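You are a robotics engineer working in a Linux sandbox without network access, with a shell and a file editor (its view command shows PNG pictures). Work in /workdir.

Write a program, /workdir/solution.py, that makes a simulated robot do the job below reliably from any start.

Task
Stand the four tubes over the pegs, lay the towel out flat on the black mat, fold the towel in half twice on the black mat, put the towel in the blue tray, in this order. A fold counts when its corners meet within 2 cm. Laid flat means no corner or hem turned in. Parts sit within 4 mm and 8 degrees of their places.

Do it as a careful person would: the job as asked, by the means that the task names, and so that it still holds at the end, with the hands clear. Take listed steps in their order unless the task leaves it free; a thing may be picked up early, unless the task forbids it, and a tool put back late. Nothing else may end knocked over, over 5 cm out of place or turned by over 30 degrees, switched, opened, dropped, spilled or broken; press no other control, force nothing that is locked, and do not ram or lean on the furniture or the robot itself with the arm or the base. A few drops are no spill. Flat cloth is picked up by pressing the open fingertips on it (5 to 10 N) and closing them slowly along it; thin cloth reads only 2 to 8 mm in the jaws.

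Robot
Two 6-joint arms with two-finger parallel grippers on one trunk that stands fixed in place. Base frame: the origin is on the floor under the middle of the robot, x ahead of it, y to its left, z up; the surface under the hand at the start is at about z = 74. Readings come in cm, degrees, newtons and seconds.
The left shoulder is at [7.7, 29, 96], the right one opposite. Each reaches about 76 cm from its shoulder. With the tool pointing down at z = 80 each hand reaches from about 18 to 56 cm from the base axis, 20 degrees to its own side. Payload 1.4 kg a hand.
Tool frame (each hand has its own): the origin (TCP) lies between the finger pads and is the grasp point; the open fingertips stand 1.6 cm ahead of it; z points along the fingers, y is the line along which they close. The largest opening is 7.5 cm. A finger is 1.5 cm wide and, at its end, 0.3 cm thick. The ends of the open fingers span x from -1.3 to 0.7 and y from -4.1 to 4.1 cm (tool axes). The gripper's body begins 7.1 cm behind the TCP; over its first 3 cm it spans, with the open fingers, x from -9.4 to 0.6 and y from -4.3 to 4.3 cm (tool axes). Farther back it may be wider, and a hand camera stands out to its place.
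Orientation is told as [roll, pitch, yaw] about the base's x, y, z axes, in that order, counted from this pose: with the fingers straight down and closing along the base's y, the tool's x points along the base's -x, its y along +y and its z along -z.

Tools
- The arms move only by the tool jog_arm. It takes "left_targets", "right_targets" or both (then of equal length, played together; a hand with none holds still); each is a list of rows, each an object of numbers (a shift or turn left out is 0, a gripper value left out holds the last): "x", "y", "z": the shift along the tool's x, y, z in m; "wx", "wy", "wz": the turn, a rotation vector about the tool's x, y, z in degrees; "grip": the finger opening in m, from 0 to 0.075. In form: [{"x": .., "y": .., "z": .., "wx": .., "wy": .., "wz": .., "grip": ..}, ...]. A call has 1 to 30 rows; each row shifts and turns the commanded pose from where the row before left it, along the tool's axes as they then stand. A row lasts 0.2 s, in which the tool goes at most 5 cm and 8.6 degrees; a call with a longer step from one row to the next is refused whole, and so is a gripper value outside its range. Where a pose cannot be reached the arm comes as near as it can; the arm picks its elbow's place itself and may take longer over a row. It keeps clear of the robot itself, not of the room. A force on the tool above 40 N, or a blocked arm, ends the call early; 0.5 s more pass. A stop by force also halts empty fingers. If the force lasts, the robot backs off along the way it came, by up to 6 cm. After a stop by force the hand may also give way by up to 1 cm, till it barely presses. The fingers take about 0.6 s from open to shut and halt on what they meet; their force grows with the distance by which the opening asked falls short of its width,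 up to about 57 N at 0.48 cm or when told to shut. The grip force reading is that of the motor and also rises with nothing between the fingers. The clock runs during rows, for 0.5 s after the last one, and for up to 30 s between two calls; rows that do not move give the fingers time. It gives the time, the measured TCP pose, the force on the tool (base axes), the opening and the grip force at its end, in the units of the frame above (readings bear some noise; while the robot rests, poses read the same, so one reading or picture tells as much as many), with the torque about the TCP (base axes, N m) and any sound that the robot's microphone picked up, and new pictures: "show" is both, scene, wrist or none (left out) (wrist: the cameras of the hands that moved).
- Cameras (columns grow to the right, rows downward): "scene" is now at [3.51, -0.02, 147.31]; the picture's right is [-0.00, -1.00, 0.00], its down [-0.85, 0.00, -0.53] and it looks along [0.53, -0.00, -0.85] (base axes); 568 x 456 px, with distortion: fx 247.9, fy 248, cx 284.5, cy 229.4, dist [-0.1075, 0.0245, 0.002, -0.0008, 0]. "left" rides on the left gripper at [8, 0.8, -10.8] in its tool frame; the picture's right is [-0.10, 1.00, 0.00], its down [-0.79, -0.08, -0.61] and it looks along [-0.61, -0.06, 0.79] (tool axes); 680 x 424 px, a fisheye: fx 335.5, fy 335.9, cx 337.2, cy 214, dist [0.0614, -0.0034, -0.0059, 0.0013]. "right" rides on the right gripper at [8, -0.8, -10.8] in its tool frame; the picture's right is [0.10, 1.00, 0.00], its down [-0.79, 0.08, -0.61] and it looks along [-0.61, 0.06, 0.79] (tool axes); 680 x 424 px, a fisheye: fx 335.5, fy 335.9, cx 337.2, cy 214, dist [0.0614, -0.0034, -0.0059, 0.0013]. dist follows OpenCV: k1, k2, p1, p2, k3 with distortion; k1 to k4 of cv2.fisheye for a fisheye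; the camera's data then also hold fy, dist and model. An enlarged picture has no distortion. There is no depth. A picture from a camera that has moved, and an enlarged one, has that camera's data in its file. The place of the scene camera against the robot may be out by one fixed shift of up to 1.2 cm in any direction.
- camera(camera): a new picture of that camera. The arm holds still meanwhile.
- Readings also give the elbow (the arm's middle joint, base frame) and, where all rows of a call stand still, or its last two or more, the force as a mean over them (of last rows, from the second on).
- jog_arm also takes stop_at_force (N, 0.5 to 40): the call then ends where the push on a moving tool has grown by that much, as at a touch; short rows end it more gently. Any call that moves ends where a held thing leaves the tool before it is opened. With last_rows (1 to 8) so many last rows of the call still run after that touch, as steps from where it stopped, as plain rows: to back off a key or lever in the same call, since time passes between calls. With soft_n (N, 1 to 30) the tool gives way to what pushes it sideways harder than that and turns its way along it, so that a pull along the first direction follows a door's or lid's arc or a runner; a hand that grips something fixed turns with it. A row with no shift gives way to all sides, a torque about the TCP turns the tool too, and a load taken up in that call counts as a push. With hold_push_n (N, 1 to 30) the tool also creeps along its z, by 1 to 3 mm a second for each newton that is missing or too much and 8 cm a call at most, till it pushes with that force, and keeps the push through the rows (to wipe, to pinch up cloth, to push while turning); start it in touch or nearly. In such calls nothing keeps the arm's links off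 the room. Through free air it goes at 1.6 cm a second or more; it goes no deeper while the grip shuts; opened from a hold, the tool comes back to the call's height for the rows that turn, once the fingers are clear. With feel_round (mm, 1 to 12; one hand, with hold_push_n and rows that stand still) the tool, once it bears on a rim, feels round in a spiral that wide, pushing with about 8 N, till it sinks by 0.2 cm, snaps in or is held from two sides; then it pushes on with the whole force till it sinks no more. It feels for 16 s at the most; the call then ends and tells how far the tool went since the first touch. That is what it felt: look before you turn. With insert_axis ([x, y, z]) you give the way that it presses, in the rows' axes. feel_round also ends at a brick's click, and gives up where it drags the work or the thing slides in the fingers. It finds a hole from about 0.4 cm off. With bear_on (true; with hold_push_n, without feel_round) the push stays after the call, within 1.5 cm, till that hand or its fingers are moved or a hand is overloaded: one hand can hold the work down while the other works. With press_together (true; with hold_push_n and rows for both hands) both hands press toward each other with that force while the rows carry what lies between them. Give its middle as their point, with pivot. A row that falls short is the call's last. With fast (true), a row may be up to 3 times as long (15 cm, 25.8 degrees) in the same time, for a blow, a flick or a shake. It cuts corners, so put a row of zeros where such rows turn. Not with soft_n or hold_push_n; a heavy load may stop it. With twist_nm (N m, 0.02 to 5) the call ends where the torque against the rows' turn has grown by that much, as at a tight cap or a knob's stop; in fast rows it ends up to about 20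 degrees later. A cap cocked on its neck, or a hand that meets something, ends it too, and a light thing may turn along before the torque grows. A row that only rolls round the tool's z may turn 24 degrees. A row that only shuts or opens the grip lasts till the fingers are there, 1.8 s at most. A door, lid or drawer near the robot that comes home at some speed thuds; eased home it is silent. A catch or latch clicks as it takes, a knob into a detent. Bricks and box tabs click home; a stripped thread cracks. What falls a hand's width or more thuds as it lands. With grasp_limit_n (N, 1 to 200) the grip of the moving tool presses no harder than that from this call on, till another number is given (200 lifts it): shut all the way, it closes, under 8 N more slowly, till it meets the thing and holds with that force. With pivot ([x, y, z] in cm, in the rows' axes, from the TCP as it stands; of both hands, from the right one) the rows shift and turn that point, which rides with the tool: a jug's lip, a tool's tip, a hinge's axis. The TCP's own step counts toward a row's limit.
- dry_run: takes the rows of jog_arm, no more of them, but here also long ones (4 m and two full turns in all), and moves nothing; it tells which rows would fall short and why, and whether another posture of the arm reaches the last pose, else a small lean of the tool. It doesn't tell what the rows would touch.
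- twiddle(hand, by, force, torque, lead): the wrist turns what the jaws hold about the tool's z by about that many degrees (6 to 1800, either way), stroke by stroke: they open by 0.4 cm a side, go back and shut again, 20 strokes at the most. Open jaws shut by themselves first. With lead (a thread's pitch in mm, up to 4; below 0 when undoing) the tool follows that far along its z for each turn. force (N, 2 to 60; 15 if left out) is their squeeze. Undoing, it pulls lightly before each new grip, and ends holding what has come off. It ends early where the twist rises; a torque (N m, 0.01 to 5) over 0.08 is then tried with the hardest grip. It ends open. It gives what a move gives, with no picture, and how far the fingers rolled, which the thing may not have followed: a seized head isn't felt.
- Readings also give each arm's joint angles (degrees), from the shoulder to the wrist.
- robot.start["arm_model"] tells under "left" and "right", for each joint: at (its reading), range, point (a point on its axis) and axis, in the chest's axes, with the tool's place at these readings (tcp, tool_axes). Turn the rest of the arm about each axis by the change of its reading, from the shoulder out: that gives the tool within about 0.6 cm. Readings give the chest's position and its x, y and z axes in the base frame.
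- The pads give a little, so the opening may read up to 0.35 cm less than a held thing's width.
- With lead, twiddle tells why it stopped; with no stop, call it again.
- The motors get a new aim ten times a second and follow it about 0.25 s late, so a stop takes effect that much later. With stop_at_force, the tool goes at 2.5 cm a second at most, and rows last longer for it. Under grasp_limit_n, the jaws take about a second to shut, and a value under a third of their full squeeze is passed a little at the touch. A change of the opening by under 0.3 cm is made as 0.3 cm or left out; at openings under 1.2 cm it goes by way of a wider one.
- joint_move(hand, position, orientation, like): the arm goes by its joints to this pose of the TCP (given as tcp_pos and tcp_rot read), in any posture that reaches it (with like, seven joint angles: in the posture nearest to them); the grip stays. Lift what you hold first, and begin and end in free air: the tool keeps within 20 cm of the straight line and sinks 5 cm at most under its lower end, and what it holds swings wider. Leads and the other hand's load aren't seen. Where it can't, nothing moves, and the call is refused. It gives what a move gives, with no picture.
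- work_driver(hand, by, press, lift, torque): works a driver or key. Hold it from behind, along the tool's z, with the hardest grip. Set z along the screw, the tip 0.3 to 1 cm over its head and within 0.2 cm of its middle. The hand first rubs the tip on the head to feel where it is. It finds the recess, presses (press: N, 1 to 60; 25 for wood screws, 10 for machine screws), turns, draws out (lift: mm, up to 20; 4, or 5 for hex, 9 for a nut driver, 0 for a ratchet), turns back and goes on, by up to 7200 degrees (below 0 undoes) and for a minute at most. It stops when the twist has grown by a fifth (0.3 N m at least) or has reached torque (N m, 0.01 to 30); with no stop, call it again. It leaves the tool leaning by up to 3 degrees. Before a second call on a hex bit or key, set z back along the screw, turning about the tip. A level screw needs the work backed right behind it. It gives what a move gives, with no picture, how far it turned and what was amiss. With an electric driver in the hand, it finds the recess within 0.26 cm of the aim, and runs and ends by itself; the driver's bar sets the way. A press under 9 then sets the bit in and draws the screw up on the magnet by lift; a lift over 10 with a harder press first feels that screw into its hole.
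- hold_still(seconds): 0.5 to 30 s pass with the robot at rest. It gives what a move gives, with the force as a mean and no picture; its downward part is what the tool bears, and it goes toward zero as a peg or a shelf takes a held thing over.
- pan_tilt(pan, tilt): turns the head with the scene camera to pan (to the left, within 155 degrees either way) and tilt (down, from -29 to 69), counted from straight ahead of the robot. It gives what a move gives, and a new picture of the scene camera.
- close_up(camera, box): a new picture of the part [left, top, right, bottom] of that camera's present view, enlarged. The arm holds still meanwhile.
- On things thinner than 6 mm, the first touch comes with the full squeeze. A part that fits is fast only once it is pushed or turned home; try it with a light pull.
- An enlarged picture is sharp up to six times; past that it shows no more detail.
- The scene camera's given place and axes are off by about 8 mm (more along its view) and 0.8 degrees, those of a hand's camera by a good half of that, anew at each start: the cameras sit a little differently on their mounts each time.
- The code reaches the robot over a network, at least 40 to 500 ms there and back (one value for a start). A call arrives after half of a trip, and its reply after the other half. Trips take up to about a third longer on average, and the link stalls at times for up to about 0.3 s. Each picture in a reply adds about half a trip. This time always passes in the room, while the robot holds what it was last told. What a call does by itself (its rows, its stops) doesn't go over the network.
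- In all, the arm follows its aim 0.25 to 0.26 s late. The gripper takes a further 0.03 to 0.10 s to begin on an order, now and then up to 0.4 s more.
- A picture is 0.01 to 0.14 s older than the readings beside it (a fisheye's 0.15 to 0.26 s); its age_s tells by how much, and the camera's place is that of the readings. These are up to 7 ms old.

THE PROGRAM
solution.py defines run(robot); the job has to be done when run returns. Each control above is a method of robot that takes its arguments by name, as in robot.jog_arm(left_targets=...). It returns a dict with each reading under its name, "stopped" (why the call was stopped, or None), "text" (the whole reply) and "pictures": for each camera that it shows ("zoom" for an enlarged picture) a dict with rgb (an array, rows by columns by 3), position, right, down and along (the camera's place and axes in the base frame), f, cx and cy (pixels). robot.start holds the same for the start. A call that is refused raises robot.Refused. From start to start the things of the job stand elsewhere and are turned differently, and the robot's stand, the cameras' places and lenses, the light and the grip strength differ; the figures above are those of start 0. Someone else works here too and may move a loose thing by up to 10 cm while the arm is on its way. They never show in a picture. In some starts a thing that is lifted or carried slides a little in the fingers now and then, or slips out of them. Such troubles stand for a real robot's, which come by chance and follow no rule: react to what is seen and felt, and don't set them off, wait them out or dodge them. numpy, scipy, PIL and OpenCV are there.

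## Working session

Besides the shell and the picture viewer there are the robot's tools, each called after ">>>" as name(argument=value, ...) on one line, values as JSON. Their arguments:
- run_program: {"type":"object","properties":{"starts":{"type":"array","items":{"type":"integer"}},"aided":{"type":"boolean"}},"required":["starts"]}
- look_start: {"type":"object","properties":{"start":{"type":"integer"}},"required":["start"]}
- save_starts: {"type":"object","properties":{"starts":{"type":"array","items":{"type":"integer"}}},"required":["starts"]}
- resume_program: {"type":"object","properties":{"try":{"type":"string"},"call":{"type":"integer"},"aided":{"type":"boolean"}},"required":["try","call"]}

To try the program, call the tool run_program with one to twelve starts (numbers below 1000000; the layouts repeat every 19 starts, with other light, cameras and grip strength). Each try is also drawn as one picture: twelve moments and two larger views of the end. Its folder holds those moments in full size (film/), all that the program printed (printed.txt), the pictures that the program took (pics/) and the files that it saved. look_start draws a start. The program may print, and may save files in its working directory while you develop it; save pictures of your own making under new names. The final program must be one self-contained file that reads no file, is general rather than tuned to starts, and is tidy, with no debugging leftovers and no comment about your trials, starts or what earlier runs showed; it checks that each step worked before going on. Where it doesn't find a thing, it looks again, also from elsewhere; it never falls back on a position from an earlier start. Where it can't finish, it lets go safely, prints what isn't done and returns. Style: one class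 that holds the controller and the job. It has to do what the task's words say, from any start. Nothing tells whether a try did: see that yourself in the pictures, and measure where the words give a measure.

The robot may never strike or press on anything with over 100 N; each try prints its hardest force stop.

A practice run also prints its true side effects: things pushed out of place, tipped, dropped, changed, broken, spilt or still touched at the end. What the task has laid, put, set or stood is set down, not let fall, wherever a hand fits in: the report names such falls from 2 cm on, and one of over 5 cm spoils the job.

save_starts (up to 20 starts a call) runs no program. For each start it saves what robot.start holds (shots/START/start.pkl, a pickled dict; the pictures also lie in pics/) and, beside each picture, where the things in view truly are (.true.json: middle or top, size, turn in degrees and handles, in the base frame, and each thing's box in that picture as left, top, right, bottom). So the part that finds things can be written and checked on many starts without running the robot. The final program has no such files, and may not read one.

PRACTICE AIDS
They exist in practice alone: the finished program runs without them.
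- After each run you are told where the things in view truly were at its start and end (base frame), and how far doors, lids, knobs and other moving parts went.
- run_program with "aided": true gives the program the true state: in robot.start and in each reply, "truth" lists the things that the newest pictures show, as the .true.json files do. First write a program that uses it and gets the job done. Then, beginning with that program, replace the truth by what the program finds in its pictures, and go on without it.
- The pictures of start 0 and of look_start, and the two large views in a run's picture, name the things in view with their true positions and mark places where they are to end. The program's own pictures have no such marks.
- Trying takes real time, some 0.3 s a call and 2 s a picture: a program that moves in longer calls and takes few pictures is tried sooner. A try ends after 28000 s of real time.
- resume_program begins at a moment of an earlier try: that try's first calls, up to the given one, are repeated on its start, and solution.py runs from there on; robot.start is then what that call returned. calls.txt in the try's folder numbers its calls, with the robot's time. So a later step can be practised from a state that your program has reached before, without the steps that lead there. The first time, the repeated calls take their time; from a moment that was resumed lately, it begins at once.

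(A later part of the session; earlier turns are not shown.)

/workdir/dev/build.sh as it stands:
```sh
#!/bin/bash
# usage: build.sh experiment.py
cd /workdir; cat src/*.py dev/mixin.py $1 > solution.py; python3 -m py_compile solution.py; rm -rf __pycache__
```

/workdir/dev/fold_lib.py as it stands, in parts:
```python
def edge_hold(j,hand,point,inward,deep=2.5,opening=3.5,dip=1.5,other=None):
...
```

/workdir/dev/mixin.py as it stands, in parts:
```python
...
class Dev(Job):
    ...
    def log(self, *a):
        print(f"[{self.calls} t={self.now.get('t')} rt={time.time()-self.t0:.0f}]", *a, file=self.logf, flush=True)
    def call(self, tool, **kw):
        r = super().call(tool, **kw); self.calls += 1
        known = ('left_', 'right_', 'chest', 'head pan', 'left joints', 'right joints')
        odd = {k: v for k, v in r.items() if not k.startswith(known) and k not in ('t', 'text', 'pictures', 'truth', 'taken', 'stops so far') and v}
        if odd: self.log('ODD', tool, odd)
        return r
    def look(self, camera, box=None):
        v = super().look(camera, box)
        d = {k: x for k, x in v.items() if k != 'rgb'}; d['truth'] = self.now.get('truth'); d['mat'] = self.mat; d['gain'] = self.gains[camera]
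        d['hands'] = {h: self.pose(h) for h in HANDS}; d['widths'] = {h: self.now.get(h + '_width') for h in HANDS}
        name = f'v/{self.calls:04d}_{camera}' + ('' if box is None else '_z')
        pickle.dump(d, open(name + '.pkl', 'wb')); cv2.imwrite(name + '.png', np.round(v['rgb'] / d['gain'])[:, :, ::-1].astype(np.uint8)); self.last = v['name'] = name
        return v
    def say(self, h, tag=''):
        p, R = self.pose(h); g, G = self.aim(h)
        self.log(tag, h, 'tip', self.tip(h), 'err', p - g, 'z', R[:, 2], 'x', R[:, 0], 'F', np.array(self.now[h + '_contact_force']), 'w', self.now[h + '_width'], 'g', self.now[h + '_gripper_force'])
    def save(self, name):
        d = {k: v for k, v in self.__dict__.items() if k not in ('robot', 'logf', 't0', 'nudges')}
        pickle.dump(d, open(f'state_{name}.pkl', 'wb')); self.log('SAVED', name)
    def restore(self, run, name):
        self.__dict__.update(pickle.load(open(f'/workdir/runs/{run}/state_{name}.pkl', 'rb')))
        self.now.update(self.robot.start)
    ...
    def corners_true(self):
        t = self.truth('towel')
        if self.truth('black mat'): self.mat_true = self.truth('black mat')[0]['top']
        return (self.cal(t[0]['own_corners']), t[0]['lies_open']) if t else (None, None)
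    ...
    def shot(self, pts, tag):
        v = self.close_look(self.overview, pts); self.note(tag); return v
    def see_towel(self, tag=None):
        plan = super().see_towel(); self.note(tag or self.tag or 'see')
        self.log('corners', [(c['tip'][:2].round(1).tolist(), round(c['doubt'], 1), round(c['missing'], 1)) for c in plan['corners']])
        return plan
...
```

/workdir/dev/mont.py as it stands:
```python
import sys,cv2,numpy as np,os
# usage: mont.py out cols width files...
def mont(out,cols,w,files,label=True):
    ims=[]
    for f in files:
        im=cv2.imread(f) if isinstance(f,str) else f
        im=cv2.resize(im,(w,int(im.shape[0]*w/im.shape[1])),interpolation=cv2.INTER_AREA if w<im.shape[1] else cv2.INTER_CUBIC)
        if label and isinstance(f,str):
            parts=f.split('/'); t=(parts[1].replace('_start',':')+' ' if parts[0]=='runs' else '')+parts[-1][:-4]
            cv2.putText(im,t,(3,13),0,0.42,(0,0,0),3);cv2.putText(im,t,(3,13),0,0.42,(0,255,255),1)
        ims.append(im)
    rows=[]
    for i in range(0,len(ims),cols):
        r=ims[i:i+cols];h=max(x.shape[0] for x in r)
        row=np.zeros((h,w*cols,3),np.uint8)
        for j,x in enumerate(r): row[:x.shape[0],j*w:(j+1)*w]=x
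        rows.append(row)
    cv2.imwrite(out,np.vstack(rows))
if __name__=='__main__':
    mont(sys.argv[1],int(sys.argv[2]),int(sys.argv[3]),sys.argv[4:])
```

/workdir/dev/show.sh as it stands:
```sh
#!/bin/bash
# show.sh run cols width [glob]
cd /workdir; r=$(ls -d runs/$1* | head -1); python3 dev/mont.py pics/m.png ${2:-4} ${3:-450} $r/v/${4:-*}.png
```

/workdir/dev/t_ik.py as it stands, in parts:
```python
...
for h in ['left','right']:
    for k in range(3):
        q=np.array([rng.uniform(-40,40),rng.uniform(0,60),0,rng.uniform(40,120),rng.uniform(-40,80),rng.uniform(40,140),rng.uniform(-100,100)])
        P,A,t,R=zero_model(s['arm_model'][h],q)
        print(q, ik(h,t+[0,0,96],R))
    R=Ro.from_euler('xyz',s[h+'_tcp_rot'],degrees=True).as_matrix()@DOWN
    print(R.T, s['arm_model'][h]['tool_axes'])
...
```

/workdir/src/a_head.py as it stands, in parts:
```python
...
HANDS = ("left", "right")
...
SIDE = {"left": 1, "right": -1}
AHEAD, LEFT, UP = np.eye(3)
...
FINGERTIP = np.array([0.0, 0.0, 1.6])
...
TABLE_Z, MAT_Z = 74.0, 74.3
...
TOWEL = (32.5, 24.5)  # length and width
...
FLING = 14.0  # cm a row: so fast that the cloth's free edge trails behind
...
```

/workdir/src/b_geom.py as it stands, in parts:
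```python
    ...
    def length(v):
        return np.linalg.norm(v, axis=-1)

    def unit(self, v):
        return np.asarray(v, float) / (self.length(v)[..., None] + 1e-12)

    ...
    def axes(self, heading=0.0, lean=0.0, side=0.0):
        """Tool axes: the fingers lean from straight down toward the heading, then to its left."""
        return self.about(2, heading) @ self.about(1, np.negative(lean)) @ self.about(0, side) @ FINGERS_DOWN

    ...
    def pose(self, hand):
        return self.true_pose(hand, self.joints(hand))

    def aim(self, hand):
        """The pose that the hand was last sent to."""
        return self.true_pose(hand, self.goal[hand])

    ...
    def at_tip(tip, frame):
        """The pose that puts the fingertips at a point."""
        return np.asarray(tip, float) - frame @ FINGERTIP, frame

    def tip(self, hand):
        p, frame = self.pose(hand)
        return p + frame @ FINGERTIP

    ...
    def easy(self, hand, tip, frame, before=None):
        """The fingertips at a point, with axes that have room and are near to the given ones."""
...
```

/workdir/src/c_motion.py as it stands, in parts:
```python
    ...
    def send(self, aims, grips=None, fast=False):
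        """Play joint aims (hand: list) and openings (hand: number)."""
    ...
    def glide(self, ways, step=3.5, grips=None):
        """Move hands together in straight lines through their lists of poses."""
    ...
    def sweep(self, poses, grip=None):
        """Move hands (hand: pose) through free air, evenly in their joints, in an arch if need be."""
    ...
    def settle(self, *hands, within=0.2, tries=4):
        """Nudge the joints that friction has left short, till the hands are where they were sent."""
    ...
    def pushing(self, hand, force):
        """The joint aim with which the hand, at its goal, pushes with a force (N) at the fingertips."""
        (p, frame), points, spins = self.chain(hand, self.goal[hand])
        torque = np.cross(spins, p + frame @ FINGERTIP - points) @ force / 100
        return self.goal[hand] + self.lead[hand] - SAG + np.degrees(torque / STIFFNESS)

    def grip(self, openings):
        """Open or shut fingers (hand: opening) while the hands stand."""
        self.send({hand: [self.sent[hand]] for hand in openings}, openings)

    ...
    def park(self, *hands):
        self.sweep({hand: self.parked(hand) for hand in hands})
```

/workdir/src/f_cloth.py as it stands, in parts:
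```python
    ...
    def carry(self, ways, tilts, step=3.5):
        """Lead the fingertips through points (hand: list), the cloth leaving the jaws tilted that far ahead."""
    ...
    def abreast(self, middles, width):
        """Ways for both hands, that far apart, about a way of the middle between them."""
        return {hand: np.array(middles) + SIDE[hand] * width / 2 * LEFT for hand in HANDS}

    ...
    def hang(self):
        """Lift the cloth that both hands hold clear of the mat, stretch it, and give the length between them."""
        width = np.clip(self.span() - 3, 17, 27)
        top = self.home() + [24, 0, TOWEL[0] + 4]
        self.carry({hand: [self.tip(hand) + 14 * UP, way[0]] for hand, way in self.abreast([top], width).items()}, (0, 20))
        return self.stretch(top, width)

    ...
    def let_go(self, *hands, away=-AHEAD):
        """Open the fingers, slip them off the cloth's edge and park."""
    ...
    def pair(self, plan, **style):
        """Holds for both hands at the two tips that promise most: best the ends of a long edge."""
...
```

View /workdir/pics/m.png

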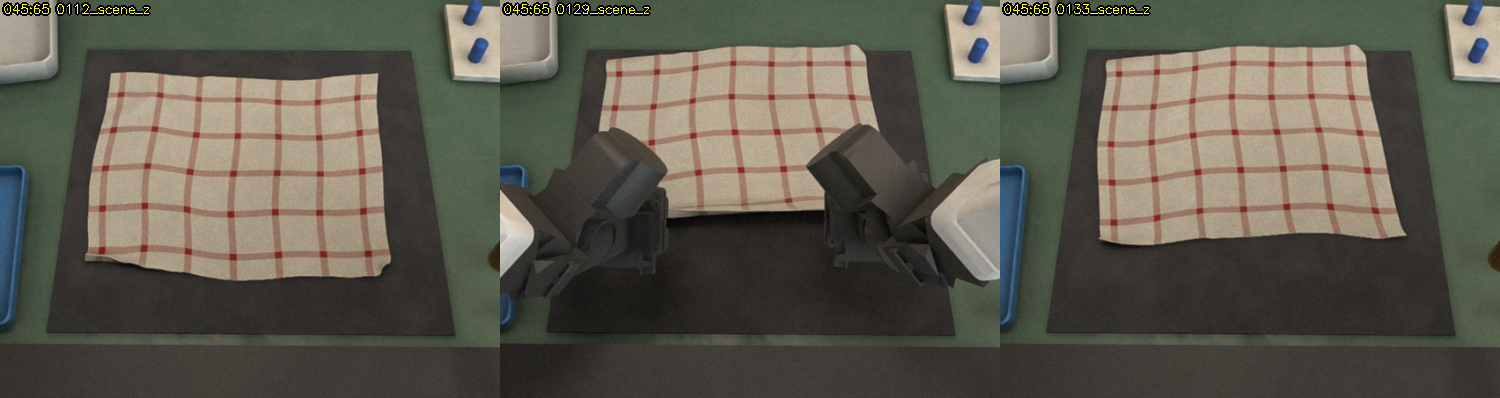

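```bash
cd /workdir; python3 - <<'E'
s=open('dev/fold_lib.py').read()
open('dev/e26.py','w').write(s+'''
def closeups(j,C):
    for c in C: j.shot(c+np.array([[4,5,0],[-4,-5,0],[4,-5,0],[-4,5,0]]),'raw')
def main(j):
    j.restore('045_start65','high'); j.wrist=0
    j.carry(j.abreast([j.near+[0.5,0,1.5]],j.width),35,step=1.5)
    j.grip(dict.fromkeys(HANDS,1.5)); ways={}
    for h in HANDS:
        p,F=j.aim(h); t=p+F@FINGERTIP; t[2]=MAT_Z; d=j.unit(-AHEAD+0.4*SIDE[h]*LEFT); ways[h]=[]
        for s,z in ((0,0.9),(1,0.5),(2,0.4),(3.5,0.4),(4,3),(3,10)):
            ways[h].append(j.easy(h,t+s*d+z*UP,F)); F=ways[h][-1][1]
    for k in range(6):
        j.glide({h:[ways[h][k]] for h in HANDS},1.0 if k<4 else 3)
        for h in HANDS: j.say(h)
    j.park(*HANDS); j.see_towel('end'); j.save('end'); closeups(j,j.corners_true()[0])
''')
E
dev/build.sh dev/e26.py
```

```text
(no output)
```

>>> resume_program(try="045_start65", call=128, aided=true)

```text
start 65: the program ran to its end; ended at 203 s after 14 calls; force stops 0; side effects: none; picture: runs/046_start65/film.png
truly, at the start (base frame, cm): peg drainer middle [56.8, -33.1, 76.5], turned -3.0 degrees; rinsed tube middle [21.6, -37.2, 77.3], turned 68.0 degrees; rinsed tube middle [35.2, -32.7, 77.3], turned -135.0 degrees; rinsed tube middle [22.6, -29.1, 77.3], turned -106.0 degrees; rinsed tube middle [28.1, -28.7, 77.3], turned -147.0 degrees; towel middle [57.5, 33.2, 75.9], its own corners [[52.4, 38.0, 77.2], [53.5, 23.8, 74.5], [66.7, 25.6, 74.5], [63.7, 42.4, 74.8]], 30% lying open; black mat top [38.0, -1.5, 74.3], turned -90.0 degrees; tray top [28.6, 34.4, 74.4], turned -86.0 degrees; blue tray middle [28.6, 34.4, 75.1], turned -86.0 degrees
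truly, at the end (base frame, cm): peg drainer middle [56.8, -33.1, 76.5], turned -3.0 degrees; rinsed tube middle [21.6, -37.2, 77.3], turned 68.0 degrees; rinsed tube middle [35.2, -32.7, 77.3], turned -135.0 degrees; rinsed tube middle [22.6, -29.1, 77.3], turned -106.0 degrees; rinsed tube middle [28.1, -28.7, 77.3], turned -147.0 degrees; towel middle [42.2, -0.3, 74.4], its own corners [[30.0, -18.6, 74.9], [29.0, 14.9, 75.6], [53.2, 17.1, 74.4], [55.7, -15.9, 74.4]], 100% lying open; black mat top [38.0, -1.5, 74.3], turned -90.0 degrees; tray top [28.6, 34.4, 74.4], turned -86.0 degrees; blue tray middle [28.6, 34.4, 75.1], turned -86.0 degrees
```

```bash
cd /workdir; cut -c1-200 runs/046*/log.txt | grep -v "MARK\|raw"; dev/show.sh 046 5 380
```

```text
[131 t=192.1 rt=11]  left tip [30.73 14.46 74.92] err [-0.25  0.04 -0.28] z [ 0.37 -0.19 -0.91] x [-0.08  0.97 -0.24] F [-1.1 -1.2  3.7] w 1.46 g 0.0
[131 t=192.1 rt=11]  right tip [ 30.74 -18.16  74.99] err [-0.24  0.   -0.21] z [ 0.38  0.03 -0.92] x [-0.19 -0.98 -0.11] F [-0.8  1.   2.6] w 1.46 g 0.1
[132 t=193.6 rt=14]  left tip [30.03 14.65 74.97] err [-0.05 -0.14  0.17] z [ 0.38 -0.2  -0.9 ] x [-0.27  0.91 -0.32] F [ 3.  -3.4 -2.7] w 1.46 g 0.1
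[132 t=193.6 rt=14]  right tip [ 29.7  -18.55  74.77] err [-0.34 -0.01 -0.02] z [ 0.18  0.07 -0.98] x [-0.18 -0.98 -0.1 ] F [-5.5 -2.1  2.8] w 1.46 g 0.1
[133 t=195.0 rt=17]  left tip [28.72 15.72 74.64] err [-0.4   0.51 -0.05] z [ 0.3   0.02 -0.95] x [-0.35  0.93 -0.09] F [-2.1  4.5  4.3] w 1.46 g 0.0
[133 t=195.0 rt=17]  right tip [ 28.95 -18.8   74.72] err [-0.18  0.1   0.02] z [ 0.19  0.08 -0.98] x [-0.18 -0.98 -0.11] F [ 4.6  1.  -2.8] w 1.46 g 0.1
[134 t=196.4 rt=21]  left tip [27.47 15.94 74.7 ] err [-0.25  0.21  0.  ] z [ 0.11 -0.07 -0.99] x [-0.34  0.93 -0.11] F [-1.7  0.5 -3.2] w 1.46 g 0.0
[134 t=196.4 rt=21]  right tip [ 27.32 -19.5   74.78] err [-0.4  -0.03  0.08] z [-0.03  0.1  -0.99] x [-0.18 -0.98 -0.1 ] F [-5.9 -0.8  2.8] w 1.46 g 0.1
[135 t=197.4 rt=22]  left tip [27.34 15.89 77.85] err [ 0.05 -0.01  0.55] z [ 0.12 -0.09 -0.99] x [-0.34  0.93 -0.12] F [-0.5  3.1 -2.3] w 1.46 g 0.0
[135 t=197.4 rt=22]  right tip [ 27.37 -19.24  78.02] err [0.08 0.4  0.72] z [-0.    0.12 -0.99] x [-0.17 -0.98 -0.12] F [-1.7 -3.1 -0.9] w 1.46 g 0.0
[136 t=198.8 rt=23]  left tip [27.88 15.58 84.46] err [-0.32  0.05  0.16] z [ 0.12 -0.08 -0.99] x [-0.35  0.93 -0.12] F [-1.1 -0.6 -2.9] w 1.46 g 0.0
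[136 t=198.8 rt=23]  right tip [ 27.9  -19.25  84.68] err [-0.3   0.03  0.38] z [-0.02  0.11 -0.99] x [-0.18 -0.98 -0.11] F [-1.2  1.8 -3.8] w 1.46 g 0.1
[138 t=201.8 rt=28] shot v/0138_scene_z end [[30.5, -18.9, 74.9], [29.8, 14.6, 75.6], [54.0, 16.6, 74.4], [56.2, -16.4, 74.4]] 1.0 [33.52 24.33 33.09 25.85]
[138 t=201.8 rt=28] corners [([56.7, -17.0], np.float64(1.0), np.float64(0.5)), ([30.3, -19.0], np.float64(1.1), np.float64(0.4)), ([29.7, 14.8], np.float64(1.2), np.float64(0.3)), ([54.3, 16.9], np.f
[138 t=201.8 rt=28] SAVED end
```

View /workdir/pics/m.png

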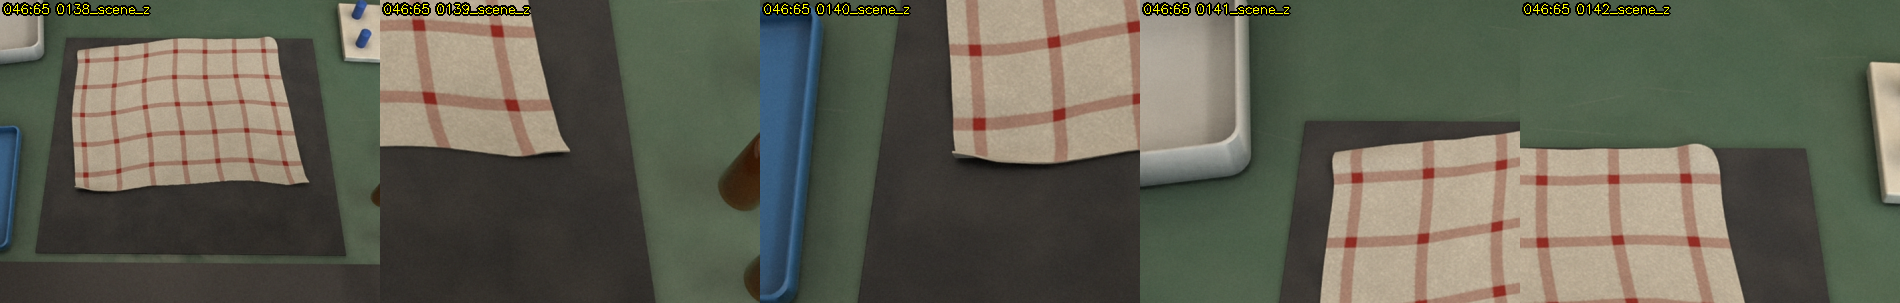

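```bash
cd /workdir; python3 - <<'E'
s=open('dev/fold_lib.py').read()
s+='''
def limit(j,hand,n): j.call('jog_arm',grasp_limit_n=n,**{hand+'_targets':[{'x':0}]})
def in_tool(j,hands,tag):
    if j.wrist:
        for h in hands: j.look(h,[277,140,397,215])
    j.look('scene'); C=j.corners_true()[0]
    for h in hands:
        t=j.tip(h); c=C[np.argmin(j.length(C-t))]; j.log('TAB',tag,h,(c-t)@j.pose(h)[1],j.now[h+'_width'],j.now[h+'_gripper_force'])
def pinch2(j,holds,force=10,mode='limit',squeeze=7.5):
    def above(height): return {h: j.at_tip(H["tip"] + height * UP, H["frame"]) for h, H in holds.items()}
    j.sweep(above(7), grip=max(H["opening"] for H in holds.values()))
    for h in holds: limit(j,h,squeeze)
    j.glide({h:[p] for h,p in above(1.2).items()}, step=2.5); j.settle(*holds, within=0.25, tries=3)
    j.glide({h:[p] for h,p in above(0).items()}, step=0.7)
    j.send({h:[j.pushing(h,-force*UP)]*2 for h in holds})
    j.grip(dict.fromkeys(holds,0))
    j.log('SHUT',[(j.tip(h)-holds[h]['tip']) for h in holds])
    j.tabs.update({h:H["tab"] for h,H in holds.items()})
    j.glide({h:[j.at_tip(j.tip(h)+2*UP,H["frame"])] for h,H in holds.items()}, step=1.5)
    in_tool(j,holds,'lift')
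'''
open('dev/fold_lib.py','w').write(s)
open('dev/e27.py','w').write(s+'''
def main(j):
    j.restore('036_start65','lay2'); j.wrist=1
    plan=j.see_towel('a'); holds=j.pair(plan,style=(1.2,1.3,3.5,0))
    pinch2(j,holds,squeeze={47:7.5,48:3}[j.run_no])
    w=j.hang(); width=w-0.3; depth=TOWEL[1]
    near = np.array([29.5,j.mat[1],MAT_Z]); top = near + [depth + 3, 0, depth + 4]
    j.carry(j.abreast([top], width), 20); j.call("hold_still", seconds=0.5); in_tool(j,HANDS,'hung')
    way = near + np.array([[0.9, 0, 1.03], [0.62, 0, 0.75], [0.32, 0, 0.38], [0.1, 0, 0.17]]) * [depth + 3, 0, depth]
    j.carry(j.abreast(way, width), 30, step=FLING)
    j.let_go(*HANDS,away=-3*AHEAD); j.see_towel('end')
''')
E
dev/build.sh dev/e27.py
```

```text
(no output)
```

>>> resume_program(try="036_start65", call=111, aided=true)

```text
start 65: the program ran to its end; ended at 178 s after 12 calls; force stops 0; side effects: gc cloth is still touched; picture: runs/047_start65/film.png
truly, at the start (base frame, cm): peg drainer middle [56.8, -33.1, 76.5], turned -3.0 degrees; rinsed tube middle [21.6, -37.2, 77.3], turned 68.0 degrees; rinsed tube middle [35.2, -32.7, 77.3], turned -135.0 degrees; rinsed tube middle [22.6, -29.1, 77.3], turned -106.0 degrees; rinsed tube middle [28.1, -28.7, 77.3], turned -147.0 degrees; towel middle [57.5, 33.2, 75.9], its own corners [[52.4, 38.0, 77.2], [53.5, 23.8, 74.5], [66.7, 25.6, 74.5], [63.7, 42.4, 74.8]], 30% lying open; black mat top [38.0, -1.5, 74.3], turned -90.0 degrees; tray top [28.6, 34.4, 74.4], turned -86.0 degrees; blue tray middle [28.6, 34.4, 75.1], turned -86.0 degrees
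truly, at the end (base frame, cm): peg drainer middle [56.8, -33.1, 76.5], turned -3.0 degrees; rinsed tube middle [21.6, -37.2, 77.3], turned 68.0 degrees; rinsed tube middle [35.2, -32.7, 77.3], turned -135.0 degrees; rinsed tube middle [22.6, -29.1, 77.3], turned -106.0 degrees; rinsed tube middle [28.1, -28.7, 77.3], turned -147.0 degrees; towel middle [38.8, -0.2, 74.5], its own corners [[50.2, -17.7, 76.1], [50.0, 15.7, 75.4], [28.1, 16.4, 75.5], [27.3, -15.4, 75.3]], 97% lying open; black mat top [38.0, -1.5, 74.3], turned -90.0 degrees; tray top [28.6, 34.4, 74.4], turned -86.0 degrees; low tub middle [57.9, 33.1, 76.0], turned -81.0 degrees; blue tray middle [28.6, 34.4, 75.1], turned -86.0 degrees
CRASH Blocked('stopped in row 4 (right hand): the held thing left the tool; the comman
```

>>> resume_program(try="036_start65", call=111, aided=true)

```text
start 65: the program ran to its end; ended at 178 s after 12 calls; force stops 0; side effects: gc cloth is still touched; picture: runs/048_start65/film.png
truly, at the start (base frame, cm): peg drainer middle [56.8, -33.1, 76.5], turned -3.0 degrees; rinsed tube middle [21.6, -37.2, 77.3], turned 68.0 degrees; rinsed tube middle [35.2, -32.7, 77.3], turned -135.0 degrees; rinsed tube middle [22.6, -29.1, 77.3], turned -106.0 degrees; rinsed tube middle [28.1, -28.7, 77.3], turned -147.0 degrees; towel middle [57.5, 33.2, 75.9], its own corners [[52.4, 38.0, 77.2], [53.5, 23.8, 74.5], [66.7, 25.6, 74.5], [63.7, 42.4, 74.8]], 30% lying open; black mat top [38.0, -1.5, 74.3], turned -90.0 degrees; tray top [28.6, 34.4, 74.4], turned -86.0 degrees; blue tray middle [28.6, 34.4, 75.1], turned -86.0 degrees
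truly, at the end (base frame, cm): peg drainer middle [56.8, -33.1, 76.5], turned -3.0 degrees; rinsed tube middle [21.6, -37.2, 77.3], turned 68.0 degrees; rinsed tube middle [35.2, -32.7, 77.3], turned -135.0 degrees; rinsed tube middle [22.6, -29.1, 77.3], turned -106.0 degrees; rinsed tube middle [28.1, -28.7, 77.3], turned -147.0 degrees; towel middle [38.8, -0.3, 74.5], its own corners [[50.0, -17.8, 76.0], [51.7, 15.8, 74.4], [28.0, 16.1, 75.5], [27.3, -15.4, 75.3]], 98% lying open; black mat top [38.0, -1.5, 74.3], turned -90.0 degrees; tray top [28.6, 34.4, 74.4], turned -86.0 degrees; low tub middle [57.9, 33.1, 76.0], turned -81.0 degrees; blue tray middle [28.6, 34.4, 75.1], turned -86.0 degrees
CRASH Blocked('stopped in row 4 (left hand): the held thing left the tool; the command
```

```bash
cd /workdir; cut -c1-200 runs/04[78]*/log.txt | grep -v "MARK\|raw\|corners\| a "; python3 dev/mont.py pics/m.png 5 380 $(for r in runs/04[78]*; do ls $r/v/*_z.png | tail -n +2; done)
```

```text
[120 t=174.3 rt=21] SHUT [array([-1.01,  0.16,  0.12]), array([-0.75,  0.1 , -0.2 ])]
[121 t=176.6 rt=28] ODD jog_arm {'stopped': 'stopped in row 4 (right hand): the held thing left the tool; the commanded pose is now the measured one', 'stopped in row 4 (right hand)': 'the held thing 
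[123 t=178.2 rt=33] CRASH Traceback (most recent call last):
  File "solution.py", line 900, in run
    try: main(j)
         ~~~~^^^
  File "solution.py", line 950, in main
    pinch2(j,holds,squeeze={47:7.5,48:3}[j.run_no])
    ~~~~~~^^^^^^^^^^^^^^^^^^^^^^^^^^^^^^^^^^^^^^^^^
  File "solution.py", line 944, in pinch2
    j.glide({h:[j.at_tip(j.tip(h)+2*UP,H["frame"])] for h,H in holds.items()}, step=1.5)
    ~~~~~~~^^^^^^^^^^^^^^^^^^^^^^^^^^^^^^^^^^^^^^^^^^^^^^^^^^^^^^^^^^^^^^^^^^^^^^^^^^^^^
  File "solution.py", line 339, in glide
    self.follow(paths, grips, fast=step > 5)
    ~~~~~~~~~~~^^^^^^^^^^^^^^^^^^^^^^^^^^^^^
  File "solution.py", line 321, in follow
    self.send(aims, grips, fast)
    ~~~~~~~~~^^^^^^^^^^^^^^^^^^^
  File "solution.py", line 304, in send
    raise Blocked(reply["stopped"] or "a pose was out of reach")
<run_path>.Blocked: stopped in row 4 (right hand): the held thing left the tool; the commanded pose is now the measured one

[120 t=174.1 rt=17] SHUT [array([-0.73,  0.1 ,  0.2 ]), array([-0.78,  0.08, -0.2 ])]
[121 t=176.5 rt=24] ODD jog_arm {'stopped': 'stopped in row 4 (left hand): the held thing left the tool; the commanded pose is now the measured one', 'stopped in row 4 (left hand)': 'the held thing le
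[123 t=178.2 rt=29] CRASH Traceback (most recent call last):
  File "solution.py", line 900, in run
    try: main(j)
         ~~~~^^^
  File "solution.py", line 950, in main
    pinch2(j,holds,squeeze={47:7.5,48:3}[j.run_no])
    ~~~~~~^^^^^^^^^^^^^^^^^^^^^^^^^^^^^^^^^^^^^^^^^
  File "solution.py", line 944, in pinch2
    j.glide({h:[j.at_tip(j.tip(h)+2*UP,H["frame"])] for h,H in holds.items()}, step=1.5)
    ~~~~~~~^^^^^^^^^^^^^^^^^^^^^^^^^^^^^^^^^^^^^^^^^^^^^^^^^^^^^^^^^^^^^^^^^^^^^^^^^^^^^
  File "solution.py", line 339, in glide
    self.follow(paths, grips, fast=step > 5)
    ~~~~~~~~~~~^^^^^^^^^^^^^^^^^^^^^^^^^^^^^
  File "solution.py", line 321, in follow
    self.send(aims, grips, fast)
    ~~~~~~~~~^^^^^^^^^^^^^^^^^^^
  File "solution.py", line 304, in send
    raise Blocked(reply["stopped"] or "a pose was out of reach")
<run_path>.Blocked: stopped in row 4 (left hand): the held thing left the tool; the commanded pose is now the measured one
Traceback (most recent call last):
  File "/workdir/dev/mont.py", line 20, in <module>
    mont(sys.argv[1],int(sys.argv[2]),int(sys.argv[3]),sys.argv[4:])
    ~~~~^^^^^^^^^^^^^^^^^^^^^^^^^^^^^^^^^^^^^^^^^^^^^^^^^^^^^^^^^^^^
  File "/workdir/dev/mont.py", line 18, in mont
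    cv2.imwrite(out,np.vstack(rows))
                    ~~~~~~~~~^^^^^^
ValueError: need at least one array to concatenate
```

View /workdir/pics/m.png

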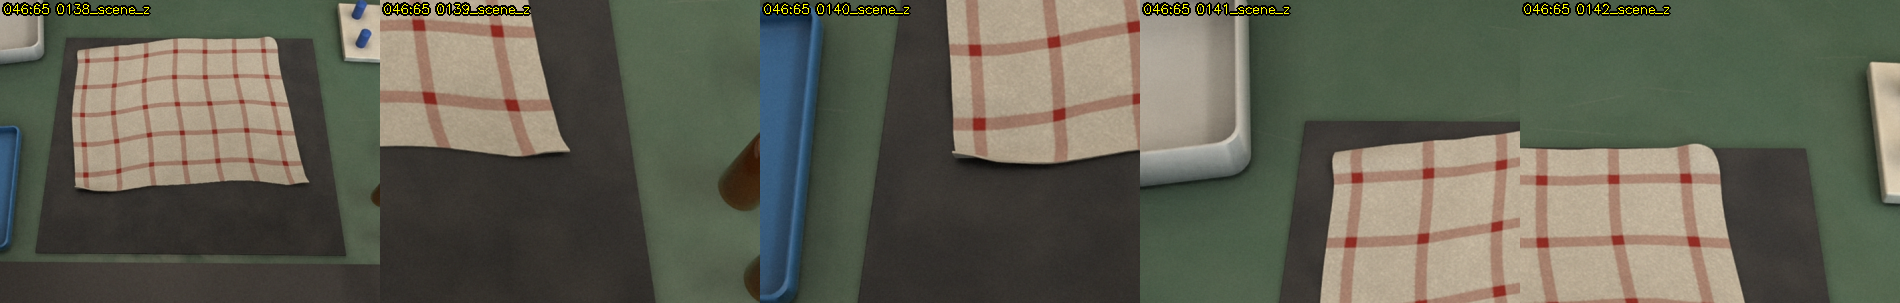

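```bash
cd /workdir; python3 - <<'E'
s=open('dev/fold_lib.py').read()
open('dev/e28.py','w').write(s+'''
def main(j):
    j.restore('036_start65','lay2'); j.wrist=0
    plan=j.see_towel('a'); C=sorted([c['tip'] for c in plan['corners']],key=lambda p:p[0])[-2:]
    far=dict(zip(('right','left'),sorted(C,key=lambda p:p[1]))); w=j.unit(far['right']-far['left']); u=np.cross(w,UP); j.log(u)
    holds={h:edge_hold(j,h,far[h]+SIDE[h]*1.0*w,u,deep=2.3,opening=3.3,dip=3) for h in HANDS}
    def above(height): return {h: j.at_tip(H["tip"] + height * UP, H["frame"]) for h, H in holds.items()}
    def pics():
        for h in holds: j.look(h,[257,150,417,230])
        j.log([(j.tip(h)-holds[h]['tip'],j.now[h+'_width']) for h in holds])
    j.sweep(above(7), grip=3.3)
    j.glide({h:[p] for h,p in above(1.2).items()}, step=2.5); j.settle(*holds, within=0.25, tries=3)
    j.glide({h:[p] for h,p in above(0).items()}, step=0.7)
    j.send({h:[j.pushing(h,-8*UP)]*2 for h in holds}); pics()
    for g in (2.4,1.8,1.25,0):
        j.grip(dict.fromkeys(holds,g)); pics()
    try: j.glide({h:[j.at_tip(j.tip(h)+3*UP,H["frame"])] for h,H in holds.items()}, step=1.5)
    except Blocked: pass
    pics(); in_tool(j,holds,'lift')
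''')
E
dev/build.sh dev/e28.py
```

```text
(no output)
```

>>> resume_program(try="036_start65", call=111, aided=true)

```text
start 65: the program ran to its end; ended at 175 s after 14 calls; force stops 0; side effects: gc cloth is still touched; picture: runs/049_start65/film.png
truly, at the start (base frame, cm): peg drainer middle [56.8, -33.1, 76.5], turned -3.0 degrees; rinsed tube middle [21.6, -37.2, 77.3], turned 68.0 degrees; rinsed tube middle [35.2, -32.7, 77.3], turned -135.0 degrees; rinsed tube middle [22.6, -29.1, 77.3], turned -106.0 degrees; rinsed tube middle [28.1, -28.7, 77.3], turned -147.0 degrees; towel middle [57.5, 33.2, 75.9], its own corners [[52.4, 38.0, 77.2], [53.5, 23.8, 74.5], [66.7, 25.6, 74.5], [63.7, 42.4, 74.8]], 30% lying open; black mat top [38.0, -1.5, 74.3], turned -90.0 degrees; tray top [28.6, 34.4, 74.4], turned -86.0 degrees; blue tray middle [28.6, 34.4, 75.1], turned -86.0 degrees
truly, at the end (base frame, cm): peg drainer middle [56.8, -33.1, 76.5], turned -3.0 degrees; rinsed tube middle [21.6, -37.2, 77.3], turned 68.0 degrees; rinsed tube middle [35.2, -32.7, 77.3], turned -135.0 degrees; rinsed tube middle [22.6, -29.1, 77.3], turned -106.0 degrees; rinsed tube middle [28.1, -28.7, 77.3], turned -147.0 degrees; towel middle [38.9, -0.2, 74.4], its own corners [[51.9, -17.7, 74.4], [51.9, 16.0, 74.5], [28.1, 16.3, 75.5], [27.4, -15.4, 75.3]], 100% lying open; black mat top [38.0, -1.5, 74.3], turned -90.0 degrees; tray top [28.6, 34.4, 74.4], turned -86.0 degrees; low tub middle [57.9, 33.1, 76.0], turned -81.0 degrees; blue tray middle [28.6, 34.4, 75.1], turned -86.0 degrees
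CRASH Blocked('stopped in row 1 (left hand): the held thing left the tool; the command
```

```bash
cd /workdir; cut -c1-200 runs/049*/log.txt | grep -v "MARK\|raw\|corners\| a "; python3 dev/mont.py pics/m.png 4 470 $(ls runs/049*/v/*_left_z.png runs/049*/v/*_right_z.png)
```

```text
[112 t=161.8 rt=1] [-1.  0.  0.]
[112 t=161.8 rt=1] hold left 0 90 10 3.6313094255515685
[112 t=161.8 rt=1] hold right 0 -90 0 2.7546331777911206
[119 t=170.3 rt=18] [(array([ 0.05, -0.15,  0.2 ]), 3.29), (array([-0.1 , -0.03, -0.24]), 3.28)]
[122 t=171.6 rt=24] [(array([-0.06, -0.12,  0.12]), 2.43), (array([-0.23, -0.12, -0.23]), 2.37)]
[123 t=173.4 rt=27] ODD jog_arm {'stopped': 'stopped in row 1 (left hand): the held thing left the tool; the commanded pose is now the measured one', 'stopped in row 1 (left hand)': 'the held thing le
[125 t=175.0 rt=31] CRASH Traceback (most recent call last):
  File "solution.py", line 900, in run
    try: main(j)
         ~~~~^^^
  File "solution.py", line 961, in main
    j.grip(dict.fromkeys(holds,g)); pics()
    ~~~~~~^^^^^^^^^^^^^^^^^^^^^^^^
  File "solution.py", line 384, in grip
    self.send({hand: [self.sent[hand]] for hand in openings}, openings)
    ~~~~~~~~~^^^^^^^^^^^^^^^^^^^^^^^^^^^^^^^^^^^^^^^^^^^^^^^^^^^^^^^^^^
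  File "solution.py", line 304, in send
    raise Blocked(reply["stopped"] or "a pose was out of reach")
<run_path>.Blocked: stopped in row 1 (left hand): the held thing left the tool; the commanded pose is now the measured one
```

View /workdir/pics/m.png

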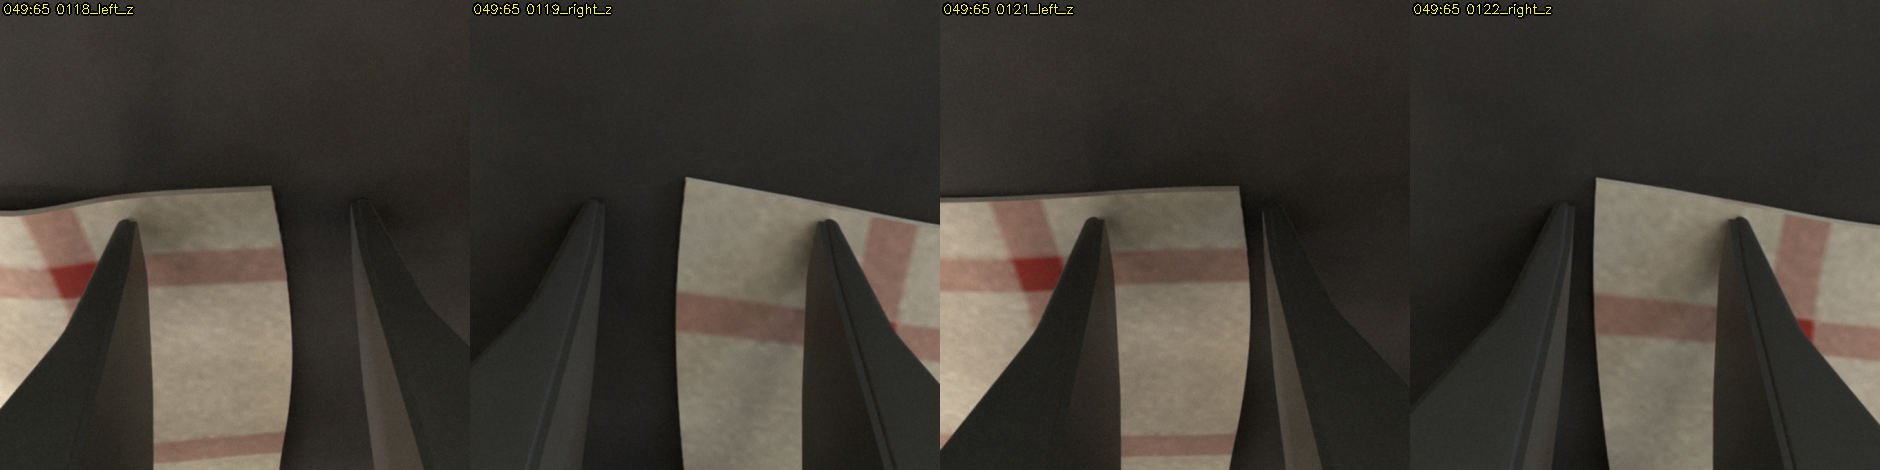

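```bash
cd /workdir; python3 - <<'E'
s=open('dev/e28.py').read()
s=s.replace("""        j.grip(dict.fromkeys(holds,g)); pics()""","""        for k in range(3):
            try: j.grip(dict.fromkeys(holds,g)); break
            except Blocked:
                j.log('w',[j.now[h+'_width'] for h in holds]); j.send({h:[j.pushing(h,-8*UP)]*2 for h in holds})
        if g<2: pics()""").replace("]*2 for h in holds}); pics()\n    for g","]*2 for h in holds})\n    for g").replace("(2.4,1.8,1.25,0)","(2.4,1.8,1.25,0.7,0)")
open('dev/e28.py','w').write(s)
E
dev/build.sh dev/e28.py
```

```text
(no output)
```

>>> resume_program(try="036_start65", call=111, aided=true)

```text
start 65: the program ran to its end; ended at 194 s after 29 calls; force stops 0; side effects: gc cloth is still touched; picture: runs/050_start65/film.png
truly, at the start (base frame, cm): peg drainer middle [56.8, -33.1, 76.5], turned -3.0 degrees; rinsed tube middle [21.6, -37.2, 77.3], turned 68.0 degrees; rinsed tube middle [35.2, -32.7, 77.3], turned -135.0 degrees; rinsed tube middle [22.6, -29.1, 77.3], turned -106.0 degrees; rinsed tube middle [28.1, -28.7, 77.3], turned -147.0 degrees; towel middle [57.5, 33.2, 75.9], its own corners [[52.4, 38.0, 77.2], [53.5, 23.8, 74.5], [66.7, 25.6, 74.5], [63.7, 42.4, 74.8]], 30% lying open; black mat top [38.0, -1.5, 74.3], turned -90.0 degrees; tray top [28.6, 34.4, 74.4], turned -86.0 degrees; blue tray middle [28.6, 34.4, 75.1], turned -86.0 degrees
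truly, at the end (base frame, cm): peg drainer middle [56.8, -33.1, 76.5], turned -3.0 degrees; rinsed tube middle [21.6, -37.2, 77.3], turned 68.0 degrees; rinsed tube middle [35.2, -32.7, 77.3], turned -135.0 degrees; rinsed tube middle [22.6, -29.1, 77.3], turned -106.0 degrees; rinsed tube middle [28.1, -28.7, 77.3], turned -147.0 degrees; towel middle [39.1, -0.2, 74.6], its own corners [[51.7, -17.4, 76.1], [52.0, 15.8, 74.5], [28.0, 16.2, 75.5], [28.0, -15.6, 75.3]], 98% lying open; black mat top [38.0, -1.5, 74.3], turned -90.0 degrees; tray top [28.6, 34.4, 74.4], turned -86.0 degrees; low tub middle [57.9, 33.1, 76.0], turned -81.0 degrees; blue tray middle [28.6, 34.4, 75.1], turned -86.0 degrees
```

```bash
cd /workdir; cut -c1-200 runs/050*/log.txt | grep -v "MARK\|raw\|corners\| a "; python3 dev/mont.py pics/m.png 4 470 $(ls runs/050*/v/*_left_z.png runs/050*/v/*_right_z.png)
```

```text
[112 t=161.8 rt=1] [-1.  0.  0.]
[112 t=161.8 rt=1] hold left 0 90 10 3.6313094255515685
[112 t=161.8 rt=1] hold right 0 -90 0 2.7546331777911206
[121 t=177.2 rt=28] [(array([-0.29, -0.17,  0.17]), 1.85), (array([-0.38,  0.01, -0.18]), 1.82)]
[124 t=178.5 rt=33] [(array([-0.23, -0.13,  0.17]), 1.14), (array([-0.32, -0.03, -0.18]), 1.27)]
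[125 t=180.4 rt=37] ODD jog_arm {'stopped': 'stopped in row 1 (right hand): the held thing left the tool; the commanded pose is now the measured one', 'stopped in row 1 (right hand)': 'the held thing 
[127 t=182.0 rt=40] w [0.73, 0.69]
[131 t=183.8 rt=45] [(array([ 0.05, -0.01,  0.25]), 0.73), (array([-0.04,  0.01, -0.08]), 0.68)]
[134 t=189.8 rt=57] [(array([-0.02, -0.05,  0.25]), 0.0), (array([ 0.11, -0.06, -0.05]), 0.08)]
[135 t=192.1 rt=63] ODD jog_arm {'stopped': 'stopped in row 5 (left hand): the held thing left the tool; the commanded pose is now the measured one', 'stopped in row 5 (left hand)': 'the held thing le
[139 t=193.7 rt=68] [(array([-0.4 ,  0.05,  2.83]), 0.0), (array([-0.13,  0.05,  2.27]), 0.07)]
[140 t=193.7 rt=69] TAB lift left [1.   0.99 2.44] 0.0 17.6
[140 t=193.7 rt=69] TAB lift right [ 0.72 -0.1   0.46] 0.07 37.7
```

View /workdir/pics/m.png

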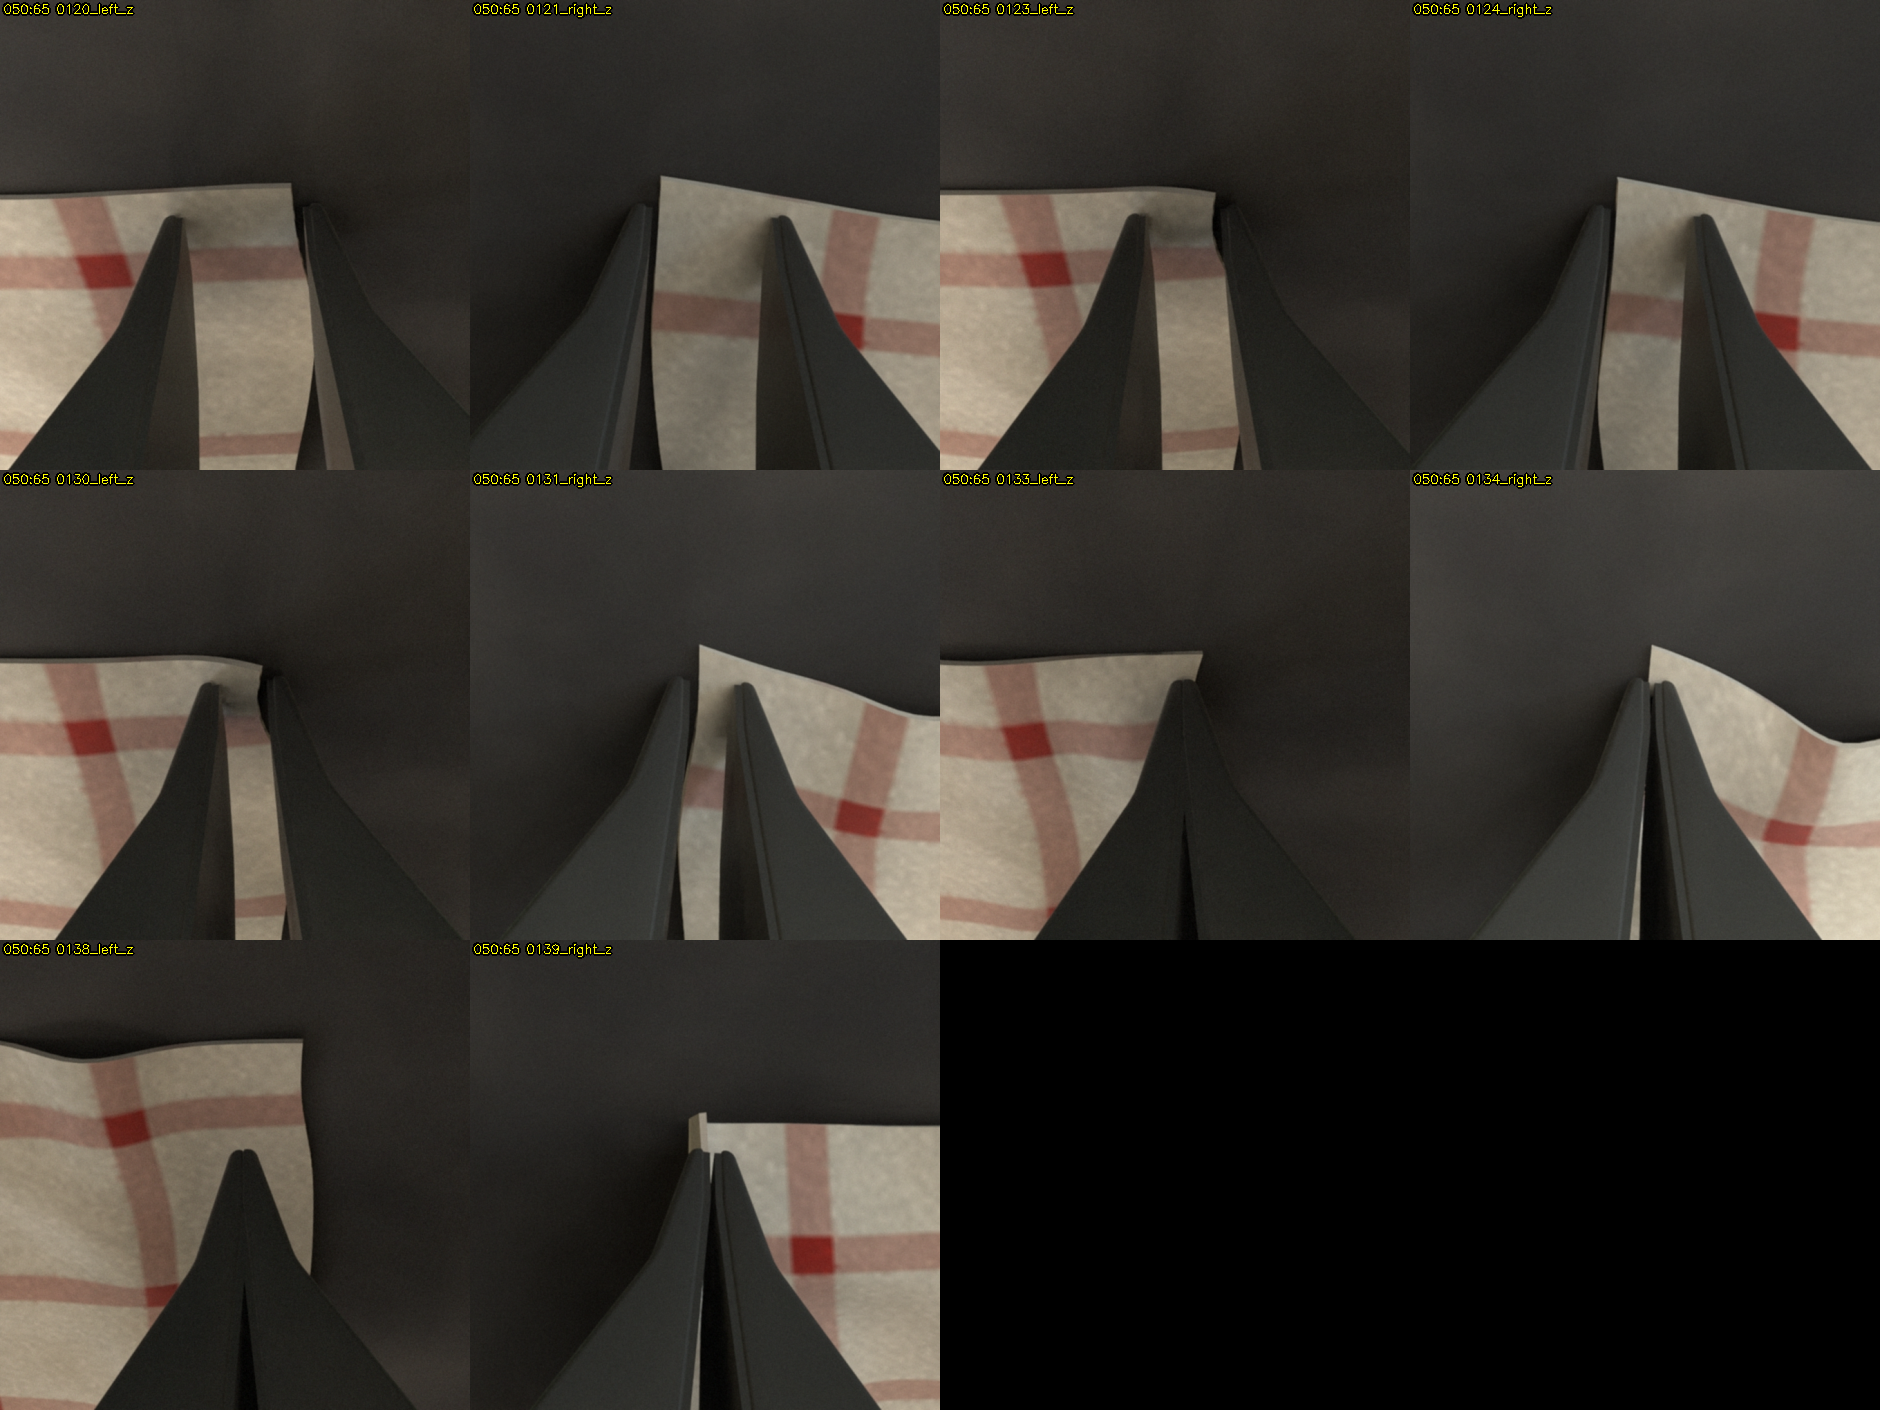

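```bash
cd /workdir; python3 - <<'E'
s=open('dev/fold_lib.py').read()
open('dev/e29.py','w').write(s+'''
def main(j):
    j.restore('036_start65','lay2'); j.wrist=0
    j.see_towel('a'); C=sorted(j.corners_true()[0]*[1,1,0]+MAT_Z*UP,key=lambda p:p[0])[:2]
    near=dict(zip(('right','left'),sorted(C,key=lambda p:p[1])))
    F={'left':j.axes(90),'right':j.axes(-135)}; D={'left':AHEAD,'right':j.unit(AHEAD+LEFT)}; S={'left':-0.9*LEFT,'right':0*UP}
    def at(s,z): return {h:j.at_tip(near[h]+S[h]+s*D[h]+z*UP,F[h]) for h in HANDS}
    def go(s,z,step=1): j.glide({h:[p] for h,p in at(s,z).items()},step)
    j.sweep(at(3,6),grip=0); go(3,1,2); j.settle(*HANDS); go(3,0.5)
    for s in (0.6,0.0):
        go(s,0.5); go(s,0.1); j.send({h:[j.pushing(h,-15*UP)]*6 for h in HANDS})
        for h in HANDS: j.look(h,[257,150,417,230]); j.say(h)
        go(s,0.6)
    go(0,4,2)
    for h in HANDS: j.look(h,[257,130,417,210])
    j.park(*HANDS); j.see_towel('end')
''')
E
dev/build.sh dev/e29.py
```

```text
(no output)
```

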